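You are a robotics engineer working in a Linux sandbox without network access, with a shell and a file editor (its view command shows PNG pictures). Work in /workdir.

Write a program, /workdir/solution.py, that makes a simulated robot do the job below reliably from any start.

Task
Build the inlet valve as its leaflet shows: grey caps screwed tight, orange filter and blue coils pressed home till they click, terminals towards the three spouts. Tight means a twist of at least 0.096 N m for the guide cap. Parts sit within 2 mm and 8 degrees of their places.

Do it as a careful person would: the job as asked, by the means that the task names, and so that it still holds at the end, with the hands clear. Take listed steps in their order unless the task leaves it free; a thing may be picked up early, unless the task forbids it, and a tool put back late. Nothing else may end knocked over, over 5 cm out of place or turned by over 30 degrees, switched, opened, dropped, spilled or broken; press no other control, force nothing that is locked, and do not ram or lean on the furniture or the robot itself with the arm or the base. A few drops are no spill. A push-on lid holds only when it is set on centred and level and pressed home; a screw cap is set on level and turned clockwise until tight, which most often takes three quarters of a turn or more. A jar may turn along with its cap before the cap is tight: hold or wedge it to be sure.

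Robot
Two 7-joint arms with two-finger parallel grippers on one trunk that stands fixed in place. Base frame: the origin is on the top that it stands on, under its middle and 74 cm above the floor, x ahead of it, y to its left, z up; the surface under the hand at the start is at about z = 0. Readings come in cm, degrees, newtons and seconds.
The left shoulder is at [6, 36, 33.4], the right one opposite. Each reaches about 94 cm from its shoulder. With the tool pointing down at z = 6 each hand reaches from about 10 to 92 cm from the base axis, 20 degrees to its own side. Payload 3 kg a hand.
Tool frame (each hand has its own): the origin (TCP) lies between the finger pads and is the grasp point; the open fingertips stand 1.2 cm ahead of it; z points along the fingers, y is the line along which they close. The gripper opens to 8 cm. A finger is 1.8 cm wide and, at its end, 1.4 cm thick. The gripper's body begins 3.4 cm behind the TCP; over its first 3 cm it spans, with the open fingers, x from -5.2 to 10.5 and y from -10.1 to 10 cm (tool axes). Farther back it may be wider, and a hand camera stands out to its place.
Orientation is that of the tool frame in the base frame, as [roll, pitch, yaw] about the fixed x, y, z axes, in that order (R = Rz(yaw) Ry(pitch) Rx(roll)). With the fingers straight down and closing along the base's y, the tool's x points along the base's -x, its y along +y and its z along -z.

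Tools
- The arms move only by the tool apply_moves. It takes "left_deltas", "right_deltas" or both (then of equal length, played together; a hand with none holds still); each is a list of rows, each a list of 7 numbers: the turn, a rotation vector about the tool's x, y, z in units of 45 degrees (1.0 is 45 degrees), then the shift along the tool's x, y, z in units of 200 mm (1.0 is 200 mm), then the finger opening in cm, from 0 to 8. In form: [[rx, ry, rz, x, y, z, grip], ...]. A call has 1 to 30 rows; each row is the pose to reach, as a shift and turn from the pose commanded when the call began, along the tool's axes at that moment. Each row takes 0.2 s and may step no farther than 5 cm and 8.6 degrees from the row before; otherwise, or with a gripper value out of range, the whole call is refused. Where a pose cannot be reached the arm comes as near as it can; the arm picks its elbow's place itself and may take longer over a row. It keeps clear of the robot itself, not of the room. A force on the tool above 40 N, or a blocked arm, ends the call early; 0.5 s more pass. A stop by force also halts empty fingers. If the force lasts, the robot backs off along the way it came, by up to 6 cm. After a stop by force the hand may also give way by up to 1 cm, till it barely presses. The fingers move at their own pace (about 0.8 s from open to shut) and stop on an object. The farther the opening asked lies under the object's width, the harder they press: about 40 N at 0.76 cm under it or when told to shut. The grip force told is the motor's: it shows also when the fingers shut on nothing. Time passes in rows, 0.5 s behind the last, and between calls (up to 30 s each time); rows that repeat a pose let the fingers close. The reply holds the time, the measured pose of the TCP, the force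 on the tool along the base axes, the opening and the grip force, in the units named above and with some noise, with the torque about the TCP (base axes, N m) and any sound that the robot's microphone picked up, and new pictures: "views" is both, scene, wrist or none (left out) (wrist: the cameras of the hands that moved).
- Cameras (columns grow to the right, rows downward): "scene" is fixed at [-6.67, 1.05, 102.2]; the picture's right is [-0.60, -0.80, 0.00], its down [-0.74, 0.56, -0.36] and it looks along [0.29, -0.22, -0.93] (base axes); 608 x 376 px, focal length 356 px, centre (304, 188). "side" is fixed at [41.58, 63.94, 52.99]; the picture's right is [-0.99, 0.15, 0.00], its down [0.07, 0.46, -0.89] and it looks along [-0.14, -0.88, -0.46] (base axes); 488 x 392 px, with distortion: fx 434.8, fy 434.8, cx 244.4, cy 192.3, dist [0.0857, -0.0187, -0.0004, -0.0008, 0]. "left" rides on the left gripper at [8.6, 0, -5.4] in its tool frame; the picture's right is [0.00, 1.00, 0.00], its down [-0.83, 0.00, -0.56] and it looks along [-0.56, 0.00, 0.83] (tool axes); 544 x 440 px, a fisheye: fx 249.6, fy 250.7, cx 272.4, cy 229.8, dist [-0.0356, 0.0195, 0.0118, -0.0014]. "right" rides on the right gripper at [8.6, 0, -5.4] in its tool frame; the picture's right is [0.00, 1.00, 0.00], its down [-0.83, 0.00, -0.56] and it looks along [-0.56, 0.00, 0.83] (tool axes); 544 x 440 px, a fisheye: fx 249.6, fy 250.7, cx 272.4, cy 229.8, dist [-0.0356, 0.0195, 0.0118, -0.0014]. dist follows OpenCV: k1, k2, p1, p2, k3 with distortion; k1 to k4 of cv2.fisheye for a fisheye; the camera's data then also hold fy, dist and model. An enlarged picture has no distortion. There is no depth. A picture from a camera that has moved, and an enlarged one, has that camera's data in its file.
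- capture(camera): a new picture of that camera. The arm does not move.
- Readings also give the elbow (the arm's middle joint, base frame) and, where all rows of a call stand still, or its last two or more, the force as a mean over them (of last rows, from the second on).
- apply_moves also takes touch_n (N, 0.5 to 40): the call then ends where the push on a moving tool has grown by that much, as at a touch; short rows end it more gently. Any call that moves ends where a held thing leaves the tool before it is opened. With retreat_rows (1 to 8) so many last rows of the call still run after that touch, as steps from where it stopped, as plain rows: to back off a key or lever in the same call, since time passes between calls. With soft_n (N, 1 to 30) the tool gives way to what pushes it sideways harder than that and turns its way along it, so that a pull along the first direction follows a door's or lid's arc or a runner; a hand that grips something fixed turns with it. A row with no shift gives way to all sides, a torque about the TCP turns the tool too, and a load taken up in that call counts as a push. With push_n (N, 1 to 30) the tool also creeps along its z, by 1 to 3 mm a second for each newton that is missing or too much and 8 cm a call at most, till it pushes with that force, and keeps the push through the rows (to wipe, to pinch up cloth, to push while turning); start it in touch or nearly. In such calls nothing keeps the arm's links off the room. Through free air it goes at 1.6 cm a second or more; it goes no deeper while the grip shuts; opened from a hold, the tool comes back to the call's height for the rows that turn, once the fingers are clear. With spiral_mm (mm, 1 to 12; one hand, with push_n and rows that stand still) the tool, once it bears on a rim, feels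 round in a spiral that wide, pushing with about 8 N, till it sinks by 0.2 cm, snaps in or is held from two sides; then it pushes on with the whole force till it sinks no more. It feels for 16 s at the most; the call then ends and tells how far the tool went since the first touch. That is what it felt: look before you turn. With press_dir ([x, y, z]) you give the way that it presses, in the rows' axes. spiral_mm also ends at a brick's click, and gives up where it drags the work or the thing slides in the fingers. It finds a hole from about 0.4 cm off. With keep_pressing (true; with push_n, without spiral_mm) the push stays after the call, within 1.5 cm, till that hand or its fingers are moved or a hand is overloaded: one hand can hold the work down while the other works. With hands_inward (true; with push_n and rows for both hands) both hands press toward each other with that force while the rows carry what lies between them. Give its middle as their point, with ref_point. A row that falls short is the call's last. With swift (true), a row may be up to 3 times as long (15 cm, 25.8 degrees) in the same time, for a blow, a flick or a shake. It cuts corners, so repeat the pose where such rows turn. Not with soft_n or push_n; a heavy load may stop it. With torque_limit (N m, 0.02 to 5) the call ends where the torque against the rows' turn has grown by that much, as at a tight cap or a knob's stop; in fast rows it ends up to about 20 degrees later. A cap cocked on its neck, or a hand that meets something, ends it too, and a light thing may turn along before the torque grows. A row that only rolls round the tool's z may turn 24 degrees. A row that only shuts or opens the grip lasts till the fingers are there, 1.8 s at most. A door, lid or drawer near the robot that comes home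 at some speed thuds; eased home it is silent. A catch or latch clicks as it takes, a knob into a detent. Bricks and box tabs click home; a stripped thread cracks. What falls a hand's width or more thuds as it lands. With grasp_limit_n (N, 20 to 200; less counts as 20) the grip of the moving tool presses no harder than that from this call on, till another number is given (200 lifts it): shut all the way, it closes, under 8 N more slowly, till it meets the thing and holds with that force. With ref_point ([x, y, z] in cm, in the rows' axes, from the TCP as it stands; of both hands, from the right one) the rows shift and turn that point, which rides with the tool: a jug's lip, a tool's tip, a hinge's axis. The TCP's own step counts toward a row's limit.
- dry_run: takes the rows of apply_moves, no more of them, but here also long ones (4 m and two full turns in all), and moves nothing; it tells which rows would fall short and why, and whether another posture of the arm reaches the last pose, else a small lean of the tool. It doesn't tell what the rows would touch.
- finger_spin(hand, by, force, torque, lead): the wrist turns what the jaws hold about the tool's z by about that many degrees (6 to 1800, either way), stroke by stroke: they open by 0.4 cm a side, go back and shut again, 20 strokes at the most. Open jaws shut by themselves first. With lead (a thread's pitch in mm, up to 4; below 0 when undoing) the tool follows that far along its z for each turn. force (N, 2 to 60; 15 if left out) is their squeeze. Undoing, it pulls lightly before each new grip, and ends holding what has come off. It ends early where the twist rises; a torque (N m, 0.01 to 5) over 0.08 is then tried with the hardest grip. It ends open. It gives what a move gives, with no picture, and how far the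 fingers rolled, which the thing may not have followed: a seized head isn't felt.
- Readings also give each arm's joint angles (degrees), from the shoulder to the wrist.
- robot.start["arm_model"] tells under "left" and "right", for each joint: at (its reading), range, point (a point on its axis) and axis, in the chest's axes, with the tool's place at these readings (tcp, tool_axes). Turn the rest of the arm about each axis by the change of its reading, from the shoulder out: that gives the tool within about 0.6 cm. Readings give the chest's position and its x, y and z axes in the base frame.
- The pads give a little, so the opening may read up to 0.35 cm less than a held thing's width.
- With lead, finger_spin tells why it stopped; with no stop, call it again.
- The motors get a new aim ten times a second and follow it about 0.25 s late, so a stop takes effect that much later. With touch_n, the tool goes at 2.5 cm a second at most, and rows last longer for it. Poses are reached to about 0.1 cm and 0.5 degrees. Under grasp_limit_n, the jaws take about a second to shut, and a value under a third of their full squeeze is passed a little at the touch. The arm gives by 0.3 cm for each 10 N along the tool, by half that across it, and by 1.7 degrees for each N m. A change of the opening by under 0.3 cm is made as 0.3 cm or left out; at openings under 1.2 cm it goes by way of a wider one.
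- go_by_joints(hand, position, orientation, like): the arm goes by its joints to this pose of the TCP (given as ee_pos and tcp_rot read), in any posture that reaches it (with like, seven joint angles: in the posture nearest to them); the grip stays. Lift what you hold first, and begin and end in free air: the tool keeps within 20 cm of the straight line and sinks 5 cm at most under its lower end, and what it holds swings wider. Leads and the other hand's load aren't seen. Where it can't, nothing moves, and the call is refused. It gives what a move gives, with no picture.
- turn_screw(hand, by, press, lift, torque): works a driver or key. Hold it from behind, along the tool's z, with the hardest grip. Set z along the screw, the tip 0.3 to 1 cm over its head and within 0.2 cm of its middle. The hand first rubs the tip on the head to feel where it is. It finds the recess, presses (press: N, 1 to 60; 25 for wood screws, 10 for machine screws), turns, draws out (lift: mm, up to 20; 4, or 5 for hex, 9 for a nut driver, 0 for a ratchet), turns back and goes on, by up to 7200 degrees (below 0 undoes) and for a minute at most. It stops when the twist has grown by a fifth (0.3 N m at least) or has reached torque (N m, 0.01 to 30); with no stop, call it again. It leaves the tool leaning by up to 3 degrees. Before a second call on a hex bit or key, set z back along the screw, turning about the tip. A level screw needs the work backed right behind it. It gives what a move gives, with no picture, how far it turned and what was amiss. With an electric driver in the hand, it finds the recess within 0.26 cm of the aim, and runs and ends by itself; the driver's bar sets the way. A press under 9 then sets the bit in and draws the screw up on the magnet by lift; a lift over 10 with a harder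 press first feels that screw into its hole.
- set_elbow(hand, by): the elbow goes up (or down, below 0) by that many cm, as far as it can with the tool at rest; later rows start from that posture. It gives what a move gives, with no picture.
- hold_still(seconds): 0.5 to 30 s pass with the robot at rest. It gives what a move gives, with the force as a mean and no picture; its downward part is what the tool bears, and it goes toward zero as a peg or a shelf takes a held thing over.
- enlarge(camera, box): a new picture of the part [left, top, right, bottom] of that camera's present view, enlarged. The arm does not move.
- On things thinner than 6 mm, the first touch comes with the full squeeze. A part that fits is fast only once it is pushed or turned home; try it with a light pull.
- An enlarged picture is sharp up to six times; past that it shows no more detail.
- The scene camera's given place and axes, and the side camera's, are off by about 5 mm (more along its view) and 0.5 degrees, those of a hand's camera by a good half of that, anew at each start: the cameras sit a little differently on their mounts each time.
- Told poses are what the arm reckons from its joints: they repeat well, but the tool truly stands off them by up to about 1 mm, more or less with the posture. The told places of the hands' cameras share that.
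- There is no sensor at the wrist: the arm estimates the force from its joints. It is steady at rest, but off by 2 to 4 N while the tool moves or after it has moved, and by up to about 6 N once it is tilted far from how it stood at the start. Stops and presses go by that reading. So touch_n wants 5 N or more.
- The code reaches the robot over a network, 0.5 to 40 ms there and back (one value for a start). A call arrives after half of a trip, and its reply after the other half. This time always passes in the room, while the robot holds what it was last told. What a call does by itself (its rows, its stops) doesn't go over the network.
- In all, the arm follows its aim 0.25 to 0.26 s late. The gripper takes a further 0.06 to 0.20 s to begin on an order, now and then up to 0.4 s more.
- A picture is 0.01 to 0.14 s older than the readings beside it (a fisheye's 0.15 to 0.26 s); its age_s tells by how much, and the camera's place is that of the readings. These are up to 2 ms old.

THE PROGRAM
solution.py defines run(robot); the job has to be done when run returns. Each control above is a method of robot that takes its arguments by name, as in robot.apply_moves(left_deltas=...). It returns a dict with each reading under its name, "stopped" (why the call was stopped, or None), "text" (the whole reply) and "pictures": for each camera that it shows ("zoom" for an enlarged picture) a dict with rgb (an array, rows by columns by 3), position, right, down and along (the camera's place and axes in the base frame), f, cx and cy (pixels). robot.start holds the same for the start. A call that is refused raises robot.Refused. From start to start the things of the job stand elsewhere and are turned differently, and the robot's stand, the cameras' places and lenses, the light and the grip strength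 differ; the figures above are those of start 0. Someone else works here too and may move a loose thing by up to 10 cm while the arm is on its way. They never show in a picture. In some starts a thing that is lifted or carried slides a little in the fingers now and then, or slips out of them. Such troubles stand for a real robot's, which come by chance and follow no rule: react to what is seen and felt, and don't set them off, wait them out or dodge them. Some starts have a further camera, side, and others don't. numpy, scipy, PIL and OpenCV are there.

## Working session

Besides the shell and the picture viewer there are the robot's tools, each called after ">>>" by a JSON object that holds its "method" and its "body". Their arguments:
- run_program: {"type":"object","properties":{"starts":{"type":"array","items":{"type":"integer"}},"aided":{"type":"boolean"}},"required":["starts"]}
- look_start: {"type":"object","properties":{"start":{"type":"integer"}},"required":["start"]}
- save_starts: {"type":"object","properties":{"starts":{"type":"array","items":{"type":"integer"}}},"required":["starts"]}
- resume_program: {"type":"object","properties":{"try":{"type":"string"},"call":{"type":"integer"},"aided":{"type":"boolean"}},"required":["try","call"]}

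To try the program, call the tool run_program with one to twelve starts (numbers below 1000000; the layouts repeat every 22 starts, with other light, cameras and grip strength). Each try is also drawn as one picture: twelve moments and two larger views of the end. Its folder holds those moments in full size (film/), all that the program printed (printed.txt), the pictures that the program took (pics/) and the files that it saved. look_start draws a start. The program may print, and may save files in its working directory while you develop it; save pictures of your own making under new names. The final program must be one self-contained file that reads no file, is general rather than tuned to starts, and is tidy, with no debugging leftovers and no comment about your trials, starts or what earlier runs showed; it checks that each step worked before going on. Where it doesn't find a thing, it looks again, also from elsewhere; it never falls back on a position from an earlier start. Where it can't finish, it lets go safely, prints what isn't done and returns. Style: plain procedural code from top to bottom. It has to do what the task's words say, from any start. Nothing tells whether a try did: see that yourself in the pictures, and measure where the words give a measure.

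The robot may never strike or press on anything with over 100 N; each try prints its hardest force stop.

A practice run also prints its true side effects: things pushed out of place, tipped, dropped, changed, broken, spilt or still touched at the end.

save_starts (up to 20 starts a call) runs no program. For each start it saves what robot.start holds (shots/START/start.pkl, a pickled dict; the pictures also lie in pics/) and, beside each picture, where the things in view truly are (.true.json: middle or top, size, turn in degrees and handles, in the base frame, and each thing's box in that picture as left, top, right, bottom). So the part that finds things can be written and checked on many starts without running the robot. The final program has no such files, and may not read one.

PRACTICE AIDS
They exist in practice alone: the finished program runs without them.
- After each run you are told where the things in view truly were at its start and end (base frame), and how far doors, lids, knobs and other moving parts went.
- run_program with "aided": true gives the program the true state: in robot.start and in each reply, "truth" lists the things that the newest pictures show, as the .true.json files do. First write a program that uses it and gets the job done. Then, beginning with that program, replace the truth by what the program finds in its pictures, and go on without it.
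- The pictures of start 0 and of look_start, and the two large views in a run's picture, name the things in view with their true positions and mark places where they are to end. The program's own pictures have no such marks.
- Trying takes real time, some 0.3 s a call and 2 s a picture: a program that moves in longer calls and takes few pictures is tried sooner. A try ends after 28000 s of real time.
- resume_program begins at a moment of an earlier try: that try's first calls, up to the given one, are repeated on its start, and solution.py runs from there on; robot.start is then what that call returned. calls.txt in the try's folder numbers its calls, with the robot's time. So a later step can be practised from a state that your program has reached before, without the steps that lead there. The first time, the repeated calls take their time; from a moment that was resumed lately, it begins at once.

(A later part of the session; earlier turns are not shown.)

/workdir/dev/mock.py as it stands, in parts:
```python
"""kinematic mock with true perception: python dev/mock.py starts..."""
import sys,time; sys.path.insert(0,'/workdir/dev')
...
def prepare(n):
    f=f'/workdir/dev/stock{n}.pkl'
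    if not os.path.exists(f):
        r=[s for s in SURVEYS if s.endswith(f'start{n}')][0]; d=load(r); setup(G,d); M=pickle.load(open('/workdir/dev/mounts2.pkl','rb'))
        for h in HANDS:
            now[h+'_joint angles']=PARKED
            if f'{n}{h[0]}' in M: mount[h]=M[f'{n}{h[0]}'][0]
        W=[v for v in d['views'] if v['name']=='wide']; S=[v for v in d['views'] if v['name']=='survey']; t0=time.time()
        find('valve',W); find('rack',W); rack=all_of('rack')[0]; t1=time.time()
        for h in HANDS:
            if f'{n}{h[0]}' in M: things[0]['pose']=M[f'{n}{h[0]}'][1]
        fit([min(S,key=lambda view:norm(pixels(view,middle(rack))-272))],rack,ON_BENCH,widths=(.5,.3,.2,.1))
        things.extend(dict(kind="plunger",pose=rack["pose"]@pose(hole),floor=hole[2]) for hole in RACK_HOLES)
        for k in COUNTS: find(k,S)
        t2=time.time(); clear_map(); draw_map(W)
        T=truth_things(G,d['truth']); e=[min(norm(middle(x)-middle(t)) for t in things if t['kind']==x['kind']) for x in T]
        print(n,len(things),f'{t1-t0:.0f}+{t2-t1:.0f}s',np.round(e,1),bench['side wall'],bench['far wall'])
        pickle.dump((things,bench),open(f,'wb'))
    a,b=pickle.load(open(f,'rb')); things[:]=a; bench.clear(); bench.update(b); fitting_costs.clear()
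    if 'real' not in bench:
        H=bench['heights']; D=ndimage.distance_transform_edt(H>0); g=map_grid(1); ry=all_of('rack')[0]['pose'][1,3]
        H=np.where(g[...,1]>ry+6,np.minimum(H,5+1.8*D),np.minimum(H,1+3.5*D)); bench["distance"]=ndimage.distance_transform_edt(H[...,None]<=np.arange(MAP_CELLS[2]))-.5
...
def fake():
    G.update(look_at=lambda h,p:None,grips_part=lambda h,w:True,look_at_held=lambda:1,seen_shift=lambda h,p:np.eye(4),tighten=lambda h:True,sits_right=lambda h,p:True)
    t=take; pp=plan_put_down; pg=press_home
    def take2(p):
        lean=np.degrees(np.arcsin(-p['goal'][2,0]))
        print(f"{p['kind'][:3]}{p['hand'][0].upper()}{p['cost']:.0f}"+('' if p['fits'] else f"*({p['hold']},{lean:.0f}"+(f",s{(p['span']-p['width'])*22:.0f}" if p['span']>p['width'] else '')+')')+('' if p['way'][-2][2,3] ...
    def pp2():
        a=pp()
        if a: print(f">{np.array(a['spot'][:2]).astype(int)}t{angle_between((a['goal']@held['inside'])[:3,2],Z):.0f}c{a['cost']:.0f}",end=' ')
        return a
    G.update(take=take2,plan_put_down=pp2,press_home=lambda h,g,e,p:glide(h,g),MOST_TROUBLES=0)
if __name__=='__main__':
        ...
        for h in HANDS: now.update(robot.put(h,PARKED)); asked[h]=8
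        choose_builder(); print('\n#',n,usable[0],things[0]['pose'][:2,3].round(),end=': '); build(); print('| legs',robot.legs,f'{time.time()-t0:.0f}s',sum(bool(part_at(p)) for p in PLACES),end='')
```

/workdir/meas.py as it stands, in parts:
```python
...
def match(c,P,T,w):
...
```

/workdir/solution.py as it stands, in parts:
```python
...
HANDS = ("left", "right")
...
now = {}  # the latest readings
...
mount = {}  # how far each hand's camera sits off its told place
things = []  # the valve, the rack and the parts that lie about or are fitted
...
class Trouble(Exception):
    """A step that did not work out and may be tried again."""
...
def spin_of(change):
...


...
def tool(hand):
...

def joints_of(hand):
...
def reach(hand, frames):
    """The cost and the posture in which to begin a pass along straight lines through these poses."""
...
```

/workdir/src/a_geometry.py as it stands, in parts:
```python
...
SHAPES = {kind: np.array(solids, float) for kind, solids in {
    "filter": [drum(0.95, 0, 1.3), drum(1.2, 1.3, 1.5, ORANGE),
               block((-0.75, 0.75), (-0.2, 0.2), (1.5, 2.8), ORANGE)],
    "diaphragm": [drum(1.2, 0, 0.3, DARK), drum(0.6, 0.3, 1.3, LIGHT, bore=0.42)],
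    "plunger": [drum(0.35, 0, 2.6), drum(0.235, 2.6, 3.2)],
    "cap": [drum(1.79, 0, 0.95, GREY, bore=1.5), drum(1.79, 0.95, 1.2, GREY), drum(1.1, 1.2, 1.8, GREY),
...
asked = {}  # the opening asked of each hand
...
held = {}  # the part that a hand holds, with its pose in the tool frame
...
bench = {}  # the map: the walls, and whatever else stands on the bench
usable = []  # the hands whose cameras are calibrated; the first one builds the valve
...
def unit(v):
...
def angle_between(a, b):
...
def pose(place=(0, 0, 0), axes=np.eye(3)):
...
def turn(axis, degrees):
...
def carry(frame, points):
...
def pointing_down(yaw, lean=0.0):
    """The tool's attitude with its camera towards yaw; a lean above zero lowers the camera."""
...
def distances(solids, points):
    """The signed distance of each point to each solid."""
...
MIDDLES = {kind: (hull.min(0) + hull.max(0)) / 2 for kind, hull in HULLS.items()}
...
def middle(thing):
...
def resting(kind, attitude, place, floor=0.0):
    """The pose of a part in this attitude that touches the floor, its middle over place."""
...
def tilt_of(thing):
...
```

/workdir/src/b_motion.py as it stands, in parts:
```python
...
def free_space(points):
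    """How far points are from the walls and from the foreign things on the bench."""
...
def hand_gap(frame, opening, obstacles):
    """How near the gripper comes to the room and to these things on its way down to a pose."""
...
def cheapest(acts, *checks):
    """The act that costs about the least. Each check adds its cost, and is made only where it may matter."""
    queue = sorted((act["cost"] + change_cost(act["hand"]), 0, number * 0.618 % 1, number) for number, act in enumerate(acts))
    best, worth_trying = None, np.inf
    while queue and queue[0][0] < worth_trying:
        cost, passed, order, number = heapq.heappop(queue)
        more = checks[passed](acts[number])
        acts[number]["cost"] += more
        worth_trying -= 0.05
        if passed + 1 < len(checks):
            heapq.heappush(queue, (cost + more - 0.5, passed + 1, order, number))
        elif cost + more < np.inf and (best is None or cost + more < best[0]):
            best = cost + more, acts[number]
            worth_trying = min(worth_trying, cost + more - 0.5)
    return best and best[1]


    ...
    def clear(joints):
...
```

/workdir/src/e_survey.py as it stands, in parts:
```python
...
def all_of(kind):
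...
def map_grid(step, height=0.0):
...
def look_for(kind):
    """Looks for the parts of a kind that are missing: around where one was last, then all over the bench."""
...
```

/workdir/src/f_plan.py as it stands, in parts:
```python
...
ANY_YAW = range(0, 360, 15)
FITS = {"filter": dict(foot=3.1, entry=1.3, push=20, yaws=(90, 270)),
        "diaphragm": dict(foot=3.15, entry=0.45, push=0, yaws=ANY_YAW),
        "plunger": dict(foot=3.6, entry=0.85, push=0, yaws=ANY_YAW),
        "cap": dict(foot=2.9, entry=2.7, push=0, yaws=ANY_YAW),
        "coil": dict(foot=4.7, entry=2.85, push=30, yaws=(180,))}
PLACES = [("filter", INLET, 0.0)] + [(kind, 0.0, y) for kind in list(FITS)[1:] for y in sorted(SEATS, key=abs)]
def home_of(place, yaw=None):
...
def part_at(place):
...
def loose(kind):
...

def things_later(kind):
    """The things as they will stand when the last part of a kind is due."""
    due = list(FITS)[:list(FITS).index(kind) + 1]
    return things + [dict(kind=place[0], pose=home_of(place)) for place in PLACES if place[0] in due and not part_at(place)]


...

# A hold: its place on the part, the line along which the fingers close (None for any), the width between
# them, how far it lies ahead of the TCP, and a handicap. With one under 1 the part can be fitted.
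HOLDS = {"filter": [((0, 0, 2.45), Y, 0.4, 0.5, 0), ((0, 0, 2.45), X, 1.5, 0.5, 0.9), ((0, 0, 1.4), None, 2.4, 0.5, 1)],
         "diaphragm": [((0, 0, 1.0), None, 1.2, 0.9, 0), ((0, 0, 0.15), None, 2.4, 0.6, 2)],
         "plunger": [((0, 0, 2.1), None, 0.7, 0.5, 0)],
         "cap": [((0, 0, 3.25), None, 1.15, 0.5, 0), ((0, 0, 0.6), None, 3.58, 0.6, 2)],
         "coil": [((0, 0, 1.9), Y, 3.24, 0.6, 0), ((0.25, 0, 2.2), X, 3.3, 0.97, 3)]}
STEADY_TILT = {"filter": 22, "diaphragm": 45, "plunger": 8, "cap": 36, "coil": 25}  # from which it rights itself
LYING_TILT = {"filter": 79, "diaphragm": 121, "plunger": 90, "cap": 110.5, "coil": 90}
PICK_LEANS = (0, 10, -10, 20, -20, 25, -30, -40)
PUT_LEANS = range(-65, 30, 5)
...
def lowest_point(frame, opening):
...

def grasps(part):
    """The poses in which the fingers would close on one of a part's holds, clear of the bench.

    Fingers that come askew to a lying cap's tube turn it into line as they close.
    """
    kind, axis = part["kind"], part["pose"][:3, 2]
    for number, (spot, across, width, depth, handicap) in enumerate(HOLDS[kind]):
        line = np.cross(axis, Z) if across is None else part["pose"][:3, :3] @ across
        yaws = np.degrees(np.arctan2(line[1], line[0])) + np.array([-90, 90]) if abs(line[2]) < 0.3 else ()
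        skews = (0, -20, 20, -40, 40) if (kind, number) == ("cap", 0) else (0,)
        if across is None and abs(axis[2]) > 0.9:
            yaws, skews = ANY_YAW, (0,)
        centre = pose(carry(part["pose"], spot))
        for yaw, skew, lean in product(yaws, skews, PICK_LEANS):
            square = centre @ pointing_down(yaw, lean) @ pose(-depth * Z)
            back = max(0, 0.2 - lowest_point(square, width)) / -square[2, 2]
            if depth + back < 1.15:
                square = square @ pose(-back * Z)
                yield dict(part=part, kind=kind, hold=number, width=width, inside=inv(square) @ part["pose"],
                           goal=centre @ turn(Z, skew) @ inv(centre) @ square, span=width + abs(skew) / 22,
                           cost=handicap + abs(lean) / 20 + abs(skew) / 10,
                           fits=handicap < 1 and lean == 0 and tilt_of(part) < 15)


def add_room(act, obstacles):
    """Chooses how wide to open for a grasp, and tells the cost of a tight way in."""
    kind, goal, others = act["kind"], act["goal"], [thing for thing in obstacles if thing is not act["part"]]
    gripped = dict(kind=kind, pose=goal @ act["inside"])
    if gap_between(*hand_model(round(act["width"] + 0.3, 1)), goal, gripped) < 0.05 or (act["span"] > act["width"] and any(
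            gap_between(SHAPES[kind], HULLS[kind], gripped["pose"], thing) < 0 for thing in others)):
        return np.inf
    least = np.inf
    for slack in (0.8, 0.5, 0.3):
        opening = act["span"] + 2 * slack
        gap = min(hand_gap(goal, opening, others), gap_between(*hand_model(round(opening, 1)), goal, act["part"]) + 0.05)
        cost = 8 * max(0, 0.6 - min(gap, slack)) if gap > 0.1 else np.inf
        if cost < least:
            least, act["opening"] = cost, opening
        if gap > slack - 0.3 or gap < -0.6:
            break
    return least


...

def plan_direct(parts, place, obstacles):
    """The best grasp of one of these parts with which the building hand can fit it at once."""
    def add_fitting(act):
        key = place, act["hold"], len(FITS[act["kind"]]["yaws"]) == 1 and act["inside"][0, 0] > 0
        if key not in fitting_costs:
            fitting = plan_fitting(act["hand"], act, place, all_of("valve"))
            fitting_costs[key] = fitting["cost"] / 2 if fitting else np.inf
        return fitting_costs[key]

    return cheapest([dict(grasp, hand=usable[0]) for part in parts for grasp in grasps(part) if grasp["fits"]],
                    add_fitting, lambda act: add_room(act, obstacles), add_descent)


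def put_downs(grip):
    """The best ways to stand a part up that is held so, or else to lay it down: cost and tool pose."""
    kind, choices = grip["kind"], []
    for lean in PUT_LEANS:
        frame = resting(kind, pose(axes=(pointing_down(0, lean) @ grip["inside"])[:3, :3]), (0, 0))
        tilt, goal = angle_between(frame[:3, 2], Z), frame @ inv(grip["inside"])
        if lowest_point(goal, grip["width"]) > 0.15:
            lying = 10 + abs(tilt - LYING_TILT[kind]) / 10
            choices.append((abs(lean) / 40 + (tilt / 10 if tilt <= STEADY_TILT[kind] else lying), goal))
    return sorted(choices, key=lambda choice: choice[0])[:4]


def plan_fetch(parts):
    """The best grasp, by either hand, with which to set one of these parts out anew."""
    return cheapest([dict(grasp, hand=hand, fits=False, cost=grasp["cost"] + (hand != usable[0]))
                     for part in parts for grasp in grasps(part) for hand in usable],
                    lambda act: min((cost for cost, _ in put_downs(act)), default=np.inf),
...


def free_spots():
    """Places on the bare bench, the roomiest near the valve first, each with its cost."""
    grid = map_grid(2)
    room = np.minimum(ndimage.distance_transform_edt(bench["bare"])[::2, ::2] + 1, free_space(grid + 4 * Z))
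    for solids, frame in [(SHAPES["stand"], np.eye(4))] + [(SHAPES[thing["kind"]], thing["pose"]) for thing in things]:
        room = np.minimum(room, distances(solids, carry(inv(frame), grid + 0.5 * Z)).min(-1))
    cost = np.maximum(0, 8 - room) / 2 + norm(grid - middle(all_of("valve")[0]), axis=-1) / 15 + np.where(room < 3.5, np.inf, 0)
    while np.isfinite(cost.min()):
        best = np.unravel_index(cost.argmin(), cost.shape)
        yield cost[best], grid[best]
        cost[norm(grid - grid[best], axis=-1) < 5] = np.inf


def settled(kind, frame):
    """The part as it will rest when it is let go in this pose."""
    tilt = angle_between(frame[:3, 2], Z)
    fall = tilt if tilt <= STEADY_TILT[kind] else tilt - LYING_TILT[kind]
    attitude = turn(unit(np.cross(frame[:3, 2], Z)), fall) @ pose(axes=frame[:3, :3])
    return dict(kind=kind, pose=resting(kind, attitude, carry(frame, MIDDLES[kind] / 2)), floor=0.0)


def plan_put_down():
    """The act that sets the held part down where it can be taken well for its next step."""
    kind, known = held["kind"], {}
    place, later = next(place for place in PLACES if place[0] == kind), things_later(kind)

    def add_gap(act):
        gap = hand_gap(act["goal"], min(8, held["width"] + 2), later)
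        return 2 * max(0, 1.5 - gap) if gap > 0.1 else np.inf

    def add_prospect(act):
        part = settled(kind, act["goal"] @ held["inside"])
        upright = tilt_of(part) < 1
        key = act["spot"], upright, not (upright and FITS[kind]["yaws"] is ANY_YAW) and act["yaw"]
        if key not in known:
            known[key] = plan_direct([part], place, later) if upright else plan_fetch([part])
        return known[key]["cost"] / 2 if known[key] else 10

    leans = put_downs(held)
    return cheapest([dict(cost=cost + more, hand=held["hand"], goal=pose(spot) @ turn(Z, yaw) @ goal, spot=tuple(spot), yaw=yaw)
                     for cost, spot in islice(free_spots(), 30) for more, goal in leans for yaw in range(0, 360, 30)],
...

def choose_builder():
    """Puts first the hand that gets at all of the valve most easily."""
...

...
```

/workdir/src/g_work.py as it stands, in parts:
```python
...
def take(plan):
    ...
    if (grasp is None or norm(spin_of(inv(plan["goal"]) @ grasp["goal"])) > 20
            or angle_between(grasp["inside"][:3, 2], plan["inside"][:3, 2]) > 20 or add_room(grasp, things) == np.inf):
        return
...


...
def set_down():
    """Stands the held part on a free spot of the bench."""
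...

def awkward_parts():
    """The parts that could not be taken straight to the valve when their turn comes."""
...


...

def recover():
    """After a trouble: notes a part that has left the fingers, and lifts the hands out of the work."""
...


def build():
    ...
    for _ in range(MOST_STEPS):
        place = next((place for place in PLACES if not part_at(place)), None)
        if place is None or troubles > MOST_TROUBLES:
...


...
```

```bash
cd /workdir && cat > /tmp/ed.py <<'E'
def sub(f,a,b):
    f='/workdir/'+f; s=open(f).read(); assert s.count(a)==1,(f,a,s.count(a)); open(f,'w').write(s.replace(a,b))
def between(f,a,b,new):
    f='/workdir/'+f; s=open(f).read(); i=s.index(a); j=s.index(b,i) if b else len(s); open(f,'w').write(s[:i]+new+s[j:])
E
cp /tmp/ed.py dev/ed.py; python - <<'E'
exec(open('/workdir/dev/ed.py').read())
f='src/f_plan.py'
between(f,'# A hold:','STEADY_TILT','''# A hold: its place on the part, the line along which the fingers close (None for any), the width between
# them, how far it lies ahead of the TCP, how far askew the fingers may come, and a handicap. With a
# handicap under 1 the part can be fitted. The cap's last hold pinches the edge of its skirt as it lies.
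HOLDS = {"filter": [((0, 0, 2.45), Y, 0.4, 0.5, 0, 0), ((0, 0, 2.45), X, 1.5, 0.5, 0, 0.9), ((0, 0, 1.4), None, 2.4, 0.5, 0, 1)],
         "diaphragm": [((0, 0, 1.0), None, 1.2, 0.9, 0, 0), ((0, 0, 0.15), None, 2.4, 0.6, 0, 2)],
         "plunger": [((0, 0, 2.1), None, 0.7, 0.5, 45, 0)],
         "cap": [((0, 0, 3.25), None, 1.15, 0.5, 45, 0), ((0, 0, 0.6), None, 3.58, 0.6, 0, 2), ((-1.5, 0, 0.6), Z, 1.2, 0.9, 30, 2)],
         "coil": [((0, 0, 1.9), Y, 3.24, 0.6, 15, 0), ((0.25, 0, 2.2), X, 3.3, 0.97, 15, 3)]}
''')
sub(f,'PICK_LEANS = (0, 10, -10, 20, -20, 25, -30, -40)','PICK_LEANS = (0, 10, -10, 20, -20, 25, -30, -40, -50)')
between(f,'def grasps','def add_room','''def turn_onto(first, second):
    """The least turn that takes one direction to another."""
    return turn(unit(np.cross(first, second)), angle_between(first, second))


def grasps(part):
    """The poses in which the fingers would close on one of a part's holds, clear of the bench.

    Fingers that come askew turn the part into line as they close.
    """
    kind, axis = part["kind"], part["pose"][:3, 2]
    for number, (spot, across, width, depth, most_skew, handicap) in enumerate(HOLDS[kind]):
        centre = pose(carry(part["pose"], spot))
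        lines = [np.cross(axis, Z) if across is None else part["pose"][:3, :3] @ across]
        lines, skews = [lines[0], -lines[0]], range(-most_skew, most_skew + 1, 15)
        if across is None and abs(axis[2]) > 0.9:
            lines, skews = [turn(Z, yaw)[:3, 0] for yaw in ANY_YAW], (0,)
        for line, skew, lean in product(lines, skews, PICK_LEANS):
            goal = centre @ pointing_down(np.degrees(np.arctan2(line[1], line[0])) + 90 + skew, lean) @ pose(-depth * Z)
            back = max(0, 0.2 - lowest_point(goal, width)) / -goal[2, 2]
            if depth + back < 1.15 and abs(unit(line)[2]) < 0.4:
                goal = goal @ pose(-back * Z)
                gripped = centre @ turn_onto(line, goal[:3, 1]) @ inv(centre) @ part["pose"]
                yield dict(part=part, kind=kind, hold=number, width=width, goal=goal, inside=inv(goal) @ gripped,
                           span=width + angle_between(line, goal[:3, 1]) / 22, skew=skew,
                           cost=handicap + abs(lean) / 20 + abs(skew) / 8,
                           fits=handicap < 1 and lean == skew == 0 and tilt_of(part) < 15)


''')
sub(f,'(act["span"] > act["width"] and any(','(act["skew"] and any(')
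between(f,'def free_spots','def choose_builder','''def free_spots():
    """Places on the bare bench, each with its cost, the roomiest near the valve first."""
    grid = map_grid(2)
    room = np.minimum(ndimage.distance_transform_edt(bench["bare"])[::2, ::2] + 4, free_space(grid + 4 * Z))
    for solids, frame in [(SHAPES["stand"], np.eye(4))] + [(SHAPES[thing["kind"]], thing["pose"]) for thing in things]:
        room = np.minimum(room, distances(solids, carry(inv(frame), grid + 0.5 * Z)).min(-1))
    cost = np.maximum(0, 10 - room) ** 2 / 10 + norm(grid - middle(all_of("valve")[0]), axis=-1) / 15
    cost[(room < 3.5) | ~ndimage.binary_erosion(bench["bare"], iterations=2)[::2, ::2]] = np.inf
    while np.isfinite(cost.min()):
        best = np.unravel_index(cost.argmin(), cost.shape)
        yield cost[best], tuple(grid[best])
        cost[norm(grid - grid[best], axis=-1) < 3] = np.inf


@lru_cache(maxsize=None)
def ease_at(hand, spot):
    """What it costs a hand to come straight down to a spot of the bench."""
    act = cheapest([dict(cost=0, hand=hand, goal=pose(spot + 2 * Z) @ pointing_down(yaw)) for yaw in range(0, 360, 90)],
                   add_descent)
    return act["cost"] if act else np.inf


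def settled(kind, frame):
    """The part as it will rest when it is let go in this pose."""
    axis = frame[:3, 2]
    attitude = turn_onto(axis, Z) @ pose(axes=frame[:3, :3])
    if angle_between(axis, Z) > STEADY_TILT[kind]:
        attitude = turn(Z, np.degrees(np.arctan2(axis[1], axis[0]))) @ turn(Y, LYING_TILT[kind])
    return dict(kind=kind, pose=resting(kind, attitude, carry(frame, MIDDLES[kind] / 2)), floor=0.0)


def plan_put_down():
    """The act that sets the held part down where it can be taken well for its next step."""
    hand, kind, known = held["hand"], held["kind"], {}
    place, later = next(place for place in PLACES if place[0] == kind), things_later(kind)

    def add_ease(act):
        return min(ease_at(usable[0], act["spot"]), 20) / 2 + min(ease_at(hand, act["spot"]), 12) / 2

    def add_gap(act):
        gap = hand_gap(act["goal"], min(8, held["width"] + 2), later)
        return 2 * max(0, 1.5 - gap) if gap > 0.1 else np.inf

    def add_prospect(act):
        part = settled(kind, act["goal"] @ held["inside"])
        upright = tilt_of(part) < 1
        key = act["spot"], upright, not (upright and FITS[kind]["yaws"] is ANY_YAW) and act["yaw"]
        if key not in known:
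            known[key] = plan_direct([part], place, later) if upright else plan_fetch([part], standing=True)
        return known[key]["cost"] / 3 if known[key] else 20

    leans = put_downs(held)
    return cheapest([dict(cost=cost + more, hand=hand, goal=pose(spot) @ turn(Z, yaw) @ goal, spot=spot, yaw=yaw)
                     for cost, spot in islice(free_spots(), 80) for more, goal in leans for yaw in range(0, 360, 30)],
                    add_ease, add_gap, add_descent, add_prospect)


''')
between(f,'def plan_fetch','def free_spots','''def plan_fetch(parts, standing=False):
    """The best grasp, by either hand, with which to set one of these parts out anew, standing if that is asked."""
    def add_put_down(act):
        cost = min((cost for cost, _ in put_downs(act)), default=np.inf)
        return np.inf if standing and cost >= LYING_COST else cost

    return cheapest([dict(grasp, hand=hand, fits=False, cost=grasp["cost"] + (hand != usable[0]))
                     for part in parts for grasp in grasps(part) for hand in usable],
                    add_put_down, lambda act: add_room(act, things), add_descent)


''')
sub(f,'lying = 10 + abs','lying = LYING_COST + abs')
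sub(f,'PICK_LEANS =','LYING_COST = 10  # of a part that has to be taken once more to stand it up\nPICK_LEANS =')
sub('src/b_motion.py','''        worth_trying -= 0.05
''','''        worth_trying -= 0.05 if passed else 0
''')
f='dev/mock.py'
sub(f,'''(f",s{(p['span']-p['width'])*22:.0f}" if p['span']>p['width'] else '')''','''(f",s{p['skew']}" if p['skew'] else '')''')
sub(f,"MOST_TROUBLES=0","MOST_TROUBLES=0,MOST_STEPS=56")
sub(f,"fitting_costs.clear()","fitting_costs.clear(); ease_at.cache_clear()")
sub(f,"sum(bool(part_at(p)) for p in PLACES),end='')","sum(bool(part_at(p)) for p in PLACES),[(middle(t)[:2].round(1).tolist(),round(tilt_of(t))) for t in loose('cap')],end='')")
E
sleep 200; cat /tmp/p0.txt /tmp/p1.txt
export OMP_NUM_THREADS=1 OPENBLAS_NUM_THREADS=1; (timeout 370 python dev/mock.py 0 2 > /tmp/m0.txt 2>&1 & timeout 370 python dev/mock.py 1 3 > /tmp/m1.txt 2>&1; wait); cat /tmp/m0.txt /tmp/m1.txt | cut -c1-600
```

```text
4 15 12+21s [0.2 0.3 0.2 0.3 0.1 0.3 0.2 0.2 0.2 0.1 0.1 0.2 0.1] -60.0 69.0
5 15 23+29s [0.2 0.1 0.3 0.1 0.3 0.1 0.2 0.2 0.1 0.2 0.1 0.2 0.1] -71.0 70.0
6 15 15+22s [0.1 0.1 0.1 0.1 0.1 0.1 0.2 0.2 0.1 0.1 0.2 0.1 0.1] -75.0 68.0
7 15 12+19s [0.2 1.  0.8 1.  0.9 0.9 0.3 0.2 0.3 0.2 0.2 0.2 1. ] -81.0 67.0
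8 15 14+20s [0.5 0.1 0.1 0.1 0.2 0.1 0.2 0.2 0.6 0.3 0.2 0.3 0.4] -80.0 73.0
9 15 10+16s [0.3 0.3 0.2 0.3 0.3 0.3 0.3 0.2 0.1 0.2 0.1 0.2 0.3] -60.0 69.0
10 15 17+32s [0.3 0.4 0.1 0.4 0.2 0.4 0.2 0.  0.1 0.4 0.1 0.1 0.4] -80.0 67.0
11 15 24+12s [0.2 0.1 0.2 0.1 0.1 0.1 0.1 0.1 0.  0.1 0.1 0.1 0.1] -60.0 69.0
12 15 11+13s [0.2 0.3 0.3 0.3 0.2 0.3 0.2 0.1 0.3 0.1 0.2 0.1 0.2] -60.0 64.0
13 15 10+10s [0.1 0.2 0.1 0.2 0.1 0.2 0.1 0.1 0.1 0.1 0.1 0.1 0.1] -60.0 66.0
14 15 11+14s [0.1 0.2 0.2 0.2 0.2 0.2 0.1 0.1 0.  0.1 0.2 0.1 0.1] -60.0 68.0
15 15 13+20s [0.1 0.1 0.3 0.1 0.2 0.1 0.2 0.1 0.1 0.1 0.  0.1 0.2] -80.0 68.0

# 0 left [ 26. -19.]: coiR10*(0,10)h9 >[39  6]t0c5 diaR5*(0,10) >[37 -2]t5c5 filR6*(2,-40) >[31 -2]t10c9 capL11*(0,-0) >[ 41 -26]t110c16 capL6*(0,10) >[13 -8]t36c15 capL12*(0,-0) >[ 25 -36]t110c19 capL11*(0,10)E >[ 23 -40]t36c16 capL14*(2,-0) >[ 39 -14]t90c36 capL14*(2,-0) >[ 39 -14]t90c35 capL14*(2,-0) >[ 39 -14]t90c35 capL14*(2,-0) >[ 39 -14]t90c35 capL14*(2,-0) >[ 39 -14]t90c35 capL14*(2,-0) >[ 39 -14]t90c35 capL14*(2,-0) >[ 39 -14]t90c35 capL14*(2,-0) >[ 39 -14]t90c35 capL14*(2,-0) >[ 39 -14]t90c35 capL14*(2,-0) >[ 39 -14]t90c35 capL14*(2,-0) >[ 39 -14]t90c35 capL14*(2,-0) >[ 39 -14]t90c35
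# 1 right [ 31. -44.]: diaL4*(0,-0)E >[ 43 -26]t0c5 filL3*(2,-0) >[17  2]t0c7 diaR7*(0,-10)h9 >[ 45 -60]t0c6 coiR3*(0,25) >[ 27 -70]t5c6 capR6*(0,25) >[ 31 -62]t35c9 coiL14*(1,-0)E >[ 41 -20]t0c6 capR14*(2,-0) >[ 55 -66]t90c19 capR9*(1,25) >[ 11 -70]t36c11 capR15*(2,-0) >[ 55 -66]t90c18 capR6*(0,25) >[ 51 -66]t26c10 filR4 diaR5 diaR5 diaR4 pluR8h9 pluR8h9 pluR9h9 capR3 capR4 capR3 coiR4 coiR4 coiR4 | legs 89 97s 13 []
# 3 left [ 31. -33.]: coiR2*(0,-0) >[47 -6]t0c6 coiR5*(0,-30) >[15 -8]t0c8 coiR7*(0,-30,s-15) >[ 33 -18]t10c9 capL9*(0,20) >[ 45 -22]t35c11 capR14*(0,20)h9 >[39 -4]t35c12 capR17*(2,-0) >[19 10]t90c22 capL9*(0,20) >[ 27 -18]t26c13 filL3 diaL2 diaL4E diaL8E pluL1 pluL1 pluL2 capL1 capL1 capL3 coiL1 coiL1 coiL3 | legs 78 87s 13 []
```

```bash
cd /workdir && python - <<'E'
exec(open('/workdir/dev/ed.py').read())
f='src/f_plan.py'
between(f,'def things_later','\n\n# ----','''def next_place():
    return next((place for place in PLACES if not part_at(place)), None)


def when_due(kind, planner, *arguments):
    """Makes a plan with the valve as it will stand when the turn of a kind of part has come."""
    count, due = len(things), list(FITS)[:list(FITS).index(kind) + 1]
    if kind != next_place()[0]:
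        things.extend([dict(kind=place[0], pose=home_of(place)) for place in PLACES if place[0] in due and not part_at(place)])
    plan = planner(*arguments)
    del things[count:]
    return plan
''')
sub(f,'def add_room(act, obstacles):','def add_room(act):')
sub(f,'[thing for thing in obstacles if thing is not act["part"]]','[thing for thing in things if thing is not act["part"]]')
sub(f,'def plan_direct(parts, place, obstacles):','def plan_direct(parts, place):')
sub(f,'add_fitting, lambda act: add_room(act, obstacles), add_descent','add_fitting, add_room, add_descent')
sub(f,'add_put_down, lambda act: add_room(act, things), add_descent','add_put_down, add_room, add_descent')
sub(f,'''    place, later = next(place for place in PLACES if place[0] == kind), things_later(kind)
''','''    place = next(place for place in PLACES if place[0] == kind and not part_at(place))
''')
sub(f,'min(8, held["width"] + 2), later)','min(8, held["width"] + 2), things)')
sub(f,'''plan_direct([part], place, later) if upright else plan_fetch([part], standing=True)
        return known[key]["cost"] / 3 if known[key] else 20''','''when_due(kind, plan_direct, [part], place) if upright else when_due(kind, plan_fetch, [part], True)
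        return known[key]["cost"] / 3 if known[key] else np.inf''')
sub(f,'''    return cheapest([dict(cost=cost + more, hand=hand, goal=pose(spot) @ turn(Z, yaw) @ goal, spot=spot, yaw=yaw)
                     for cost, spot in islice(free_spots(), 80) for more, goal in leans for yaw in range(0, 360, 30)],
                    add_ease, add_gap, add_descent, add_prospect)
''','''    acts = [dict(cost=cost + more, hand=hand, goal=pose(spot) @ turn(Z, yaw) @ goal, spot=spot, yaw=yaw)
            for cost, spot in islice(free_spots(), 80) for more, goal in leans for yaw in range(0, 360, 30)]
    return cheapest(acts, add_ease, add_gap, add_descent, add_prospect) or cheapest(acts, add_gap, add_descent)
''')
sub(f,'"cap": 36,','"cap": 47,')
f='src/g_work.py'
sub(f,'add_room(grasp, things)','add_room(grasp)')
between(f,'def awkward_parts','def recover','''def endangered_parts():
    """The parts that the growing valve would put out of reach."""
    parts = [part for kind in FITS for part in loose(kind) if not part.get("safe")]
    for part in parts:
        part["safe"] = bool(when_due(part["kind"], plan_fetch, [part]))
    return [part for part in parts if not part["safe"]]


def next_step(place):
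    """Does the next thing that is needed to fill a place."""
    if held:
        if held["fits"] and held["kind"] == place[0]:
            insert(place)
        else:
            set_down()
        return
    for kind in FITS:
        if len(all_of(kind)) < COUNTS[kind]:
            look_for(kind)
    due = loose(place[0])
    in_the_way = [part for kind in FITS for part in loose(kind) if any(norm(middle(part) - middle(one)) < 12 for one in due)]
    plan = (place == PLACES[0] and plan_fetch(endangered_parts()) or plan_direct(due, place) or plan_fetch(due)
            or plan_fetch(in_the_way))
    if plan is None:
        raise Trouble(f"there is no way to take a {place[0]}")
    take(plan)


''')
sub(f,'place = next((place for place in PLACES if not part_at(place)), None)','place = next_place()')
E
cat > dev/harness.py <<'E'


# ================================================================ dev harness
import pickle, time, re, traceback, builtins
np.set_printoptions(precision=2, suppress=True, linewidth=200)
_log = open('log.txt', 'w'); _views = []; _calls = [0]; _t0 = time.time()
_KIND = {'valve diaphragm': 'diaphragm', 'valve plunger': 'plunger', 'guide cap': 'cap', 'valve coil': 'coil', 'inlet filter': 'filter'}
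def L(*a): builtins.print(*a, file=_log, flush=True)
def print(*a): L('!!', *a); builtins.print(str(a[0])[:90])
def _truth(kind, at):
    c = [t for t in now.get('truth') or [] if _KIND.get(t['name']) == kind]
    if not c: return ''
    t = min(c, key=lambda t: norm(np.array(t['centre']) - at)); return f"TRUE {t['centre']} tilt {t['tilt']} yaw {t['yaw']}"
_command = command
def command(name, **k):
    _calls[0] += 1
    try: r = _command(name, **k)
    except Trouble as e: L(f'  #{_calls[0]} REFUSED', str(e)[:250], np.round(k.get('like', []))); raise
    h = k.get('hand') or k.get('camera') or next((h for h in HANDS if h + '_deltas' in k), None)
    if name in ('apply_moves', 'go_by_joints', 'finger_spin'):
        o = {a: b for a, b in k.items() if not a.endswith('deltas') and a not in ('hand', 'position', 'orientation', 'like')}
        extra = [l for l in r['text'].split('\n') if l.strip() and not re.match(r'(left|right|time|chest|stops so far|about the tool|Picture|picture)', l)]
        d = f"dq {np.abs(joints_of(h) - k['like']).max():.0f}" if 'like' in k else f"n{len(k[h + '_deltas'])}" if name == 'apply_moves' else ''
        L(f"  #{_calls[0]} {r['time_s']:.0f}s {name[:2]} {h[0]} {d} {o or ''} {tool(h)[:3, 3]} q{joints_of(h).round().astype(int)} F{r[h + '_force']} op {r[h + '_opening']} {r[h + '_gripper_force']}", *[e[:330] for e in extra])
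    return r
_view_of = view_of
def view_of(p, hand):
    v = _view_of(p, hand); v['n'] = _calls[0]; return v
def _slim(v): return {k: x for k, x in v.items() if k in ('position','right','down','along','f','fy','cx','cy','dist','model','hand','told','tool','opening','n')}
_fit = fit
def fit(views, thing, leeways, **k):
    import inspect; who = inspect.stack()[1].function; p0 = thing['pose'].copy(); m0 = middle(thing)
    rec = dict(who=who, views=[_slim(v) for v in views], kind=thing['kind'], start=p0, things=[dict(t) for t in things if t is not thing], mount=dict(mount), tint=dict(bench_tint), truth=now.get('truth'), leeways=leeways, k=k)
    s = _fit(views, thing, leeways, **k); rec.update(end=thing['pose'].copy(), share=s); _views.append(rec)
    A = k.get('axes', np.eye(3))
    L(f" fit[{len(_views) - 1}] {who} {thing['kind']} share {s:.2f} at {middle(thing)} tilt {tilt_of(thing):.1f} moved {(middle(thing) - m0) @ A} {spin_of(thing['pose'] @ inv(p0)) @ A}", _truth(thing['kind'], middle(thing)) if who != 'find' else '')
    return s
_search = search
def search(view, kind, place, radius, floor=0.0):
    import inspect; who = inspect.stack()[1].function
    s, f = _search(view, kind, place, radius, floor)
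    if who == 'look_at' or s > .5: L(f" search {who[:7]} {kind} {s:.2f} {carry(f, MIDDLES[kind])} off {norm((carry(f, MIDDLES[kind]) - place)[:2]):.2f} tilt {angle_between(f[:3, 2], Z):.0f}")
    return s, f
_take = take
def take(p):
    L(f"TAKE {p['kind']} {p['hand']} at {middle(p['part'])} hold {p['hold']} skew {p['skew']} lean {np.degrees(np.arcsin(-p['goal'][2, 0])):.0f} fits {p['fits']} cost {p['cost']:.1f} open {p['opening']:.1f} way {len(p['way'])} h{p['way'][-2][2, 3]:.0f} #{_calls[0]} real {time.time() - _t0:.0f}"); _take(p)
_plan_put_down = plan_put_down
def plan_put_down():
    a = _plan_put_down()
    if a: L(f"PUT {held['kind']} at {np.array(a['spot'])} lean {np.degrees(np.arcsin(-a['goal'][2, 0])):.0f} tilt {angle_between((a['goal'] @ held['inside'])[:3, 2], Z):.0f} cost {a['cost']:.1f} goal z {a['goal'][2, 3]:.2f} #{_calls[0]}")
    return a
_insert = insert
def insert(place): L('INSERT', place, f'#{_calls[0]}'); _insert(place)
_press_home = press_home
def press_home(hand, goal, *a):
    L(' goal', goal[:3, 3]); r = _press_home(hand, goal, *a); L(' LEFT', held['kind'], tool(hand)[:3, 3] - goal[:3, 3]); return r
_choose_builder = choose_builder
def choose_builder():
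    _choose_builder(); L('BUILDER', usable, {h: (mount[h][:3, 3], spin_of(mount[h])) for h in HANDS}, bench['side wall'], bench['far wall'], len(things), f'real {time.time() - _t0:.0f}')
    pickle.dump((things, dict({k: v for k, v in bench.items() if k not in ('views', 'distance')}, real=1, usable=usable, views=[_slim(v) for v in bench['views']], mount=mount, tint=bench_tint)), open('stock.pkl', 'wb'))
_run = run
def run(r):
    try: _run(r)
    except Exception: L(traceback.format_exc()); builtins.print(traceback.format_exc()[-300:])
    pickle.dump(_views, open('fits.pkl', 'wb')); L(f"END {now['time_s']:.0f}s real {time.time() - _t0:.0f}")
E
cat > mk.sh <<'E'
#!/bin/sh
cd /workdir; cat src/*.py "$@" > solution.py; python -m pyflakes solution.py 2>/dev/null | grep -v "redefinition" | head; python -c "import ast;ast.parse(open('/workdir/solution.py').read())"
E
chmod +x mk.sh; ./mk.sh dev/harness.py; export OMP_NUM_THREADS=1 OPENBLAS_NUM_THREADS=1; (timeout 570 python dev/mock.py 0 2 4 > /tmp/m0.txt 2>&1 & timeout 570 python dev/mock.py 5 6 7 8 > /tmp/m1.txt 2>&1; wait); cat /tmp/m0.txt /tmp/m1.txt | cut -c1-560
```

```text
# 0 left [ 26. -19.]: filL4*(2,-40) >[13 -8]t5c7 filL4 diaL2 diaL4E diaL5*(0,20) >[39  8]t10c5 diaL2 pluL1 pluL1 pluL1 capL8*(0,-0) >[39  8]t45c13 capL2 capL9*(0,-0) >[39  8]t45c13 capL2 capL15*(2,-0) >[37  0]t90c18 capL7*(0,10) >[39  8]t41c11 capL2 coiL4 coiL8*(0,25) >[15 -4]t0c6 coiL2 there is no way to take a coil
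| legs 56 85s 12 []
# 2 left [ 31. -23.]: filL3 diaL2 diaL2 diaL2 pluL1 pluL1 pluL1 capL6*(0,25) >[ 13 -12]t35c8 capL1 capR9*(0,10) >[45 -6]t40c11 capL1 there is no way to take a cap
| legs 35 50s 9 [([12.2, -49.4], 111)]
# 4 left [ 31. -23.]: coiL7*(1,-0) >[43 -4]t0c3 filL4 diaL2 diaL2 diaL4*(0,10) >[ 19 -14]t0c4 diaL2 pluL1 pluL1 pluL1 capL10*(0,-0)E >[15 -6]t45c12 capL2 capR13*(0,-40)h9 >[15 -2]t46c11 capL1 capL15*(2,-10) >[ 19 -14]t90c17 capL6*(0,20) >[15 -6]t31c9 capL1 coiL2 coiL6*(0,-20,s-15)E >[43 -6]t0c5 coiL0 coiR8*(1,-0) >[43 -2]t0c3 coiL1 | legs 86 72s 13 []
# 5 left [ 31. -34.]: filR3*(2,-0) >[19 10]t0c10 filL6E diaL2 diaL3E diaL5*(0,-10)E >[ 15 -12]t0c5 diaL2 pluL1 pluL1 pluL1 capR8*(0,20) >[15 -8]t35c12 capL2 capR13*(0,10,s-15) >[15 -8]t46c13 capL1 capR20*(2,-10)E >[ 33 -18]t90c22 capL7*(0,10) >[ 15 -12]t46c10 capL2 there is no way to take a coil
| legs 82 151s 10 []
# 6 right [ 31. -39.]: filR4 diaR5 diaR7*(0,10)h9 >[ 47 -12]t0c5 diaR4 diaL6*(0,-0) >[ 45 -20]t0c5 diaR5 pluR4 pluR7h9 pluR7E capR7*(0,-0) >[ 45 -22]t45c11 capR4 capR8*(0,10) >[ 45 -22]t35c11 capR3 capR9*(0,-0) >[ 45 -22]t45c12 capR3 coiR7 coiR16h9 coiR4*(0,-30)o1.0 >[ 35 -60]t0c4 coiR3 | legs 78 68s 13 []
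# 7 right [ 31. -44.]: filR8*(2,20)h9 >[ 35 -72]t0c7 filR4 diaR4 diaR3*(0,10) >[ 21 -70]t0c6 diaR4 diaR5*(0,20) >[ 43 -26]t5c6 diaR3 pluR8h9 pluR8E pluR10h9 capR7*(0,20) >[ 43 -62]t30c9 capR4 capR10*(0,25)h9 >[ 39 -68]t25c8 capR3 capR14*(0,10) >[ 39 -64]t110c15 capR7*(0,25) >[ 39 -64]t36c9 capR2 coiR9h9 coiR10*(0,-20)E >[ 39 -64]t0c4 coiR3 coiR10*(0,-20,s15)h9 >[ 39 -64]t0c4 coiR2 | legs 81 69s 13 []
# 8 right [ 31. -43.]: filR4 diaR7 diaR8*(0,10)h9 >[ 33 -64]t0c5 diaR4 diaL5*(0,-0)E >[ 43 -24]t0c5 diaR4 pluR7E pluR7h9 pluR10h9 capR11*(0,25)E >[ 37 -68]t30c9 capR3 capR16*(1,-20) >[ 33 -64]t111c15 capR5*(0,25) >[ 29 -68]t21c9 capR3 capR15*(2,-0) >[ 33 -64]t90c16 capR6*(0,25) >[ 29 -68]t21c9 capR2 coiR4*(0,10,s-15) >[ 33 -64]t0c4 coiR3 coiR10*(0,-20,s15)h9 >[ 33 -64]t0c5 coiR4 coiR8*(1,-0) >[ 33 -64]t0c3 coiR3 | legs 83 72s 13 []
```

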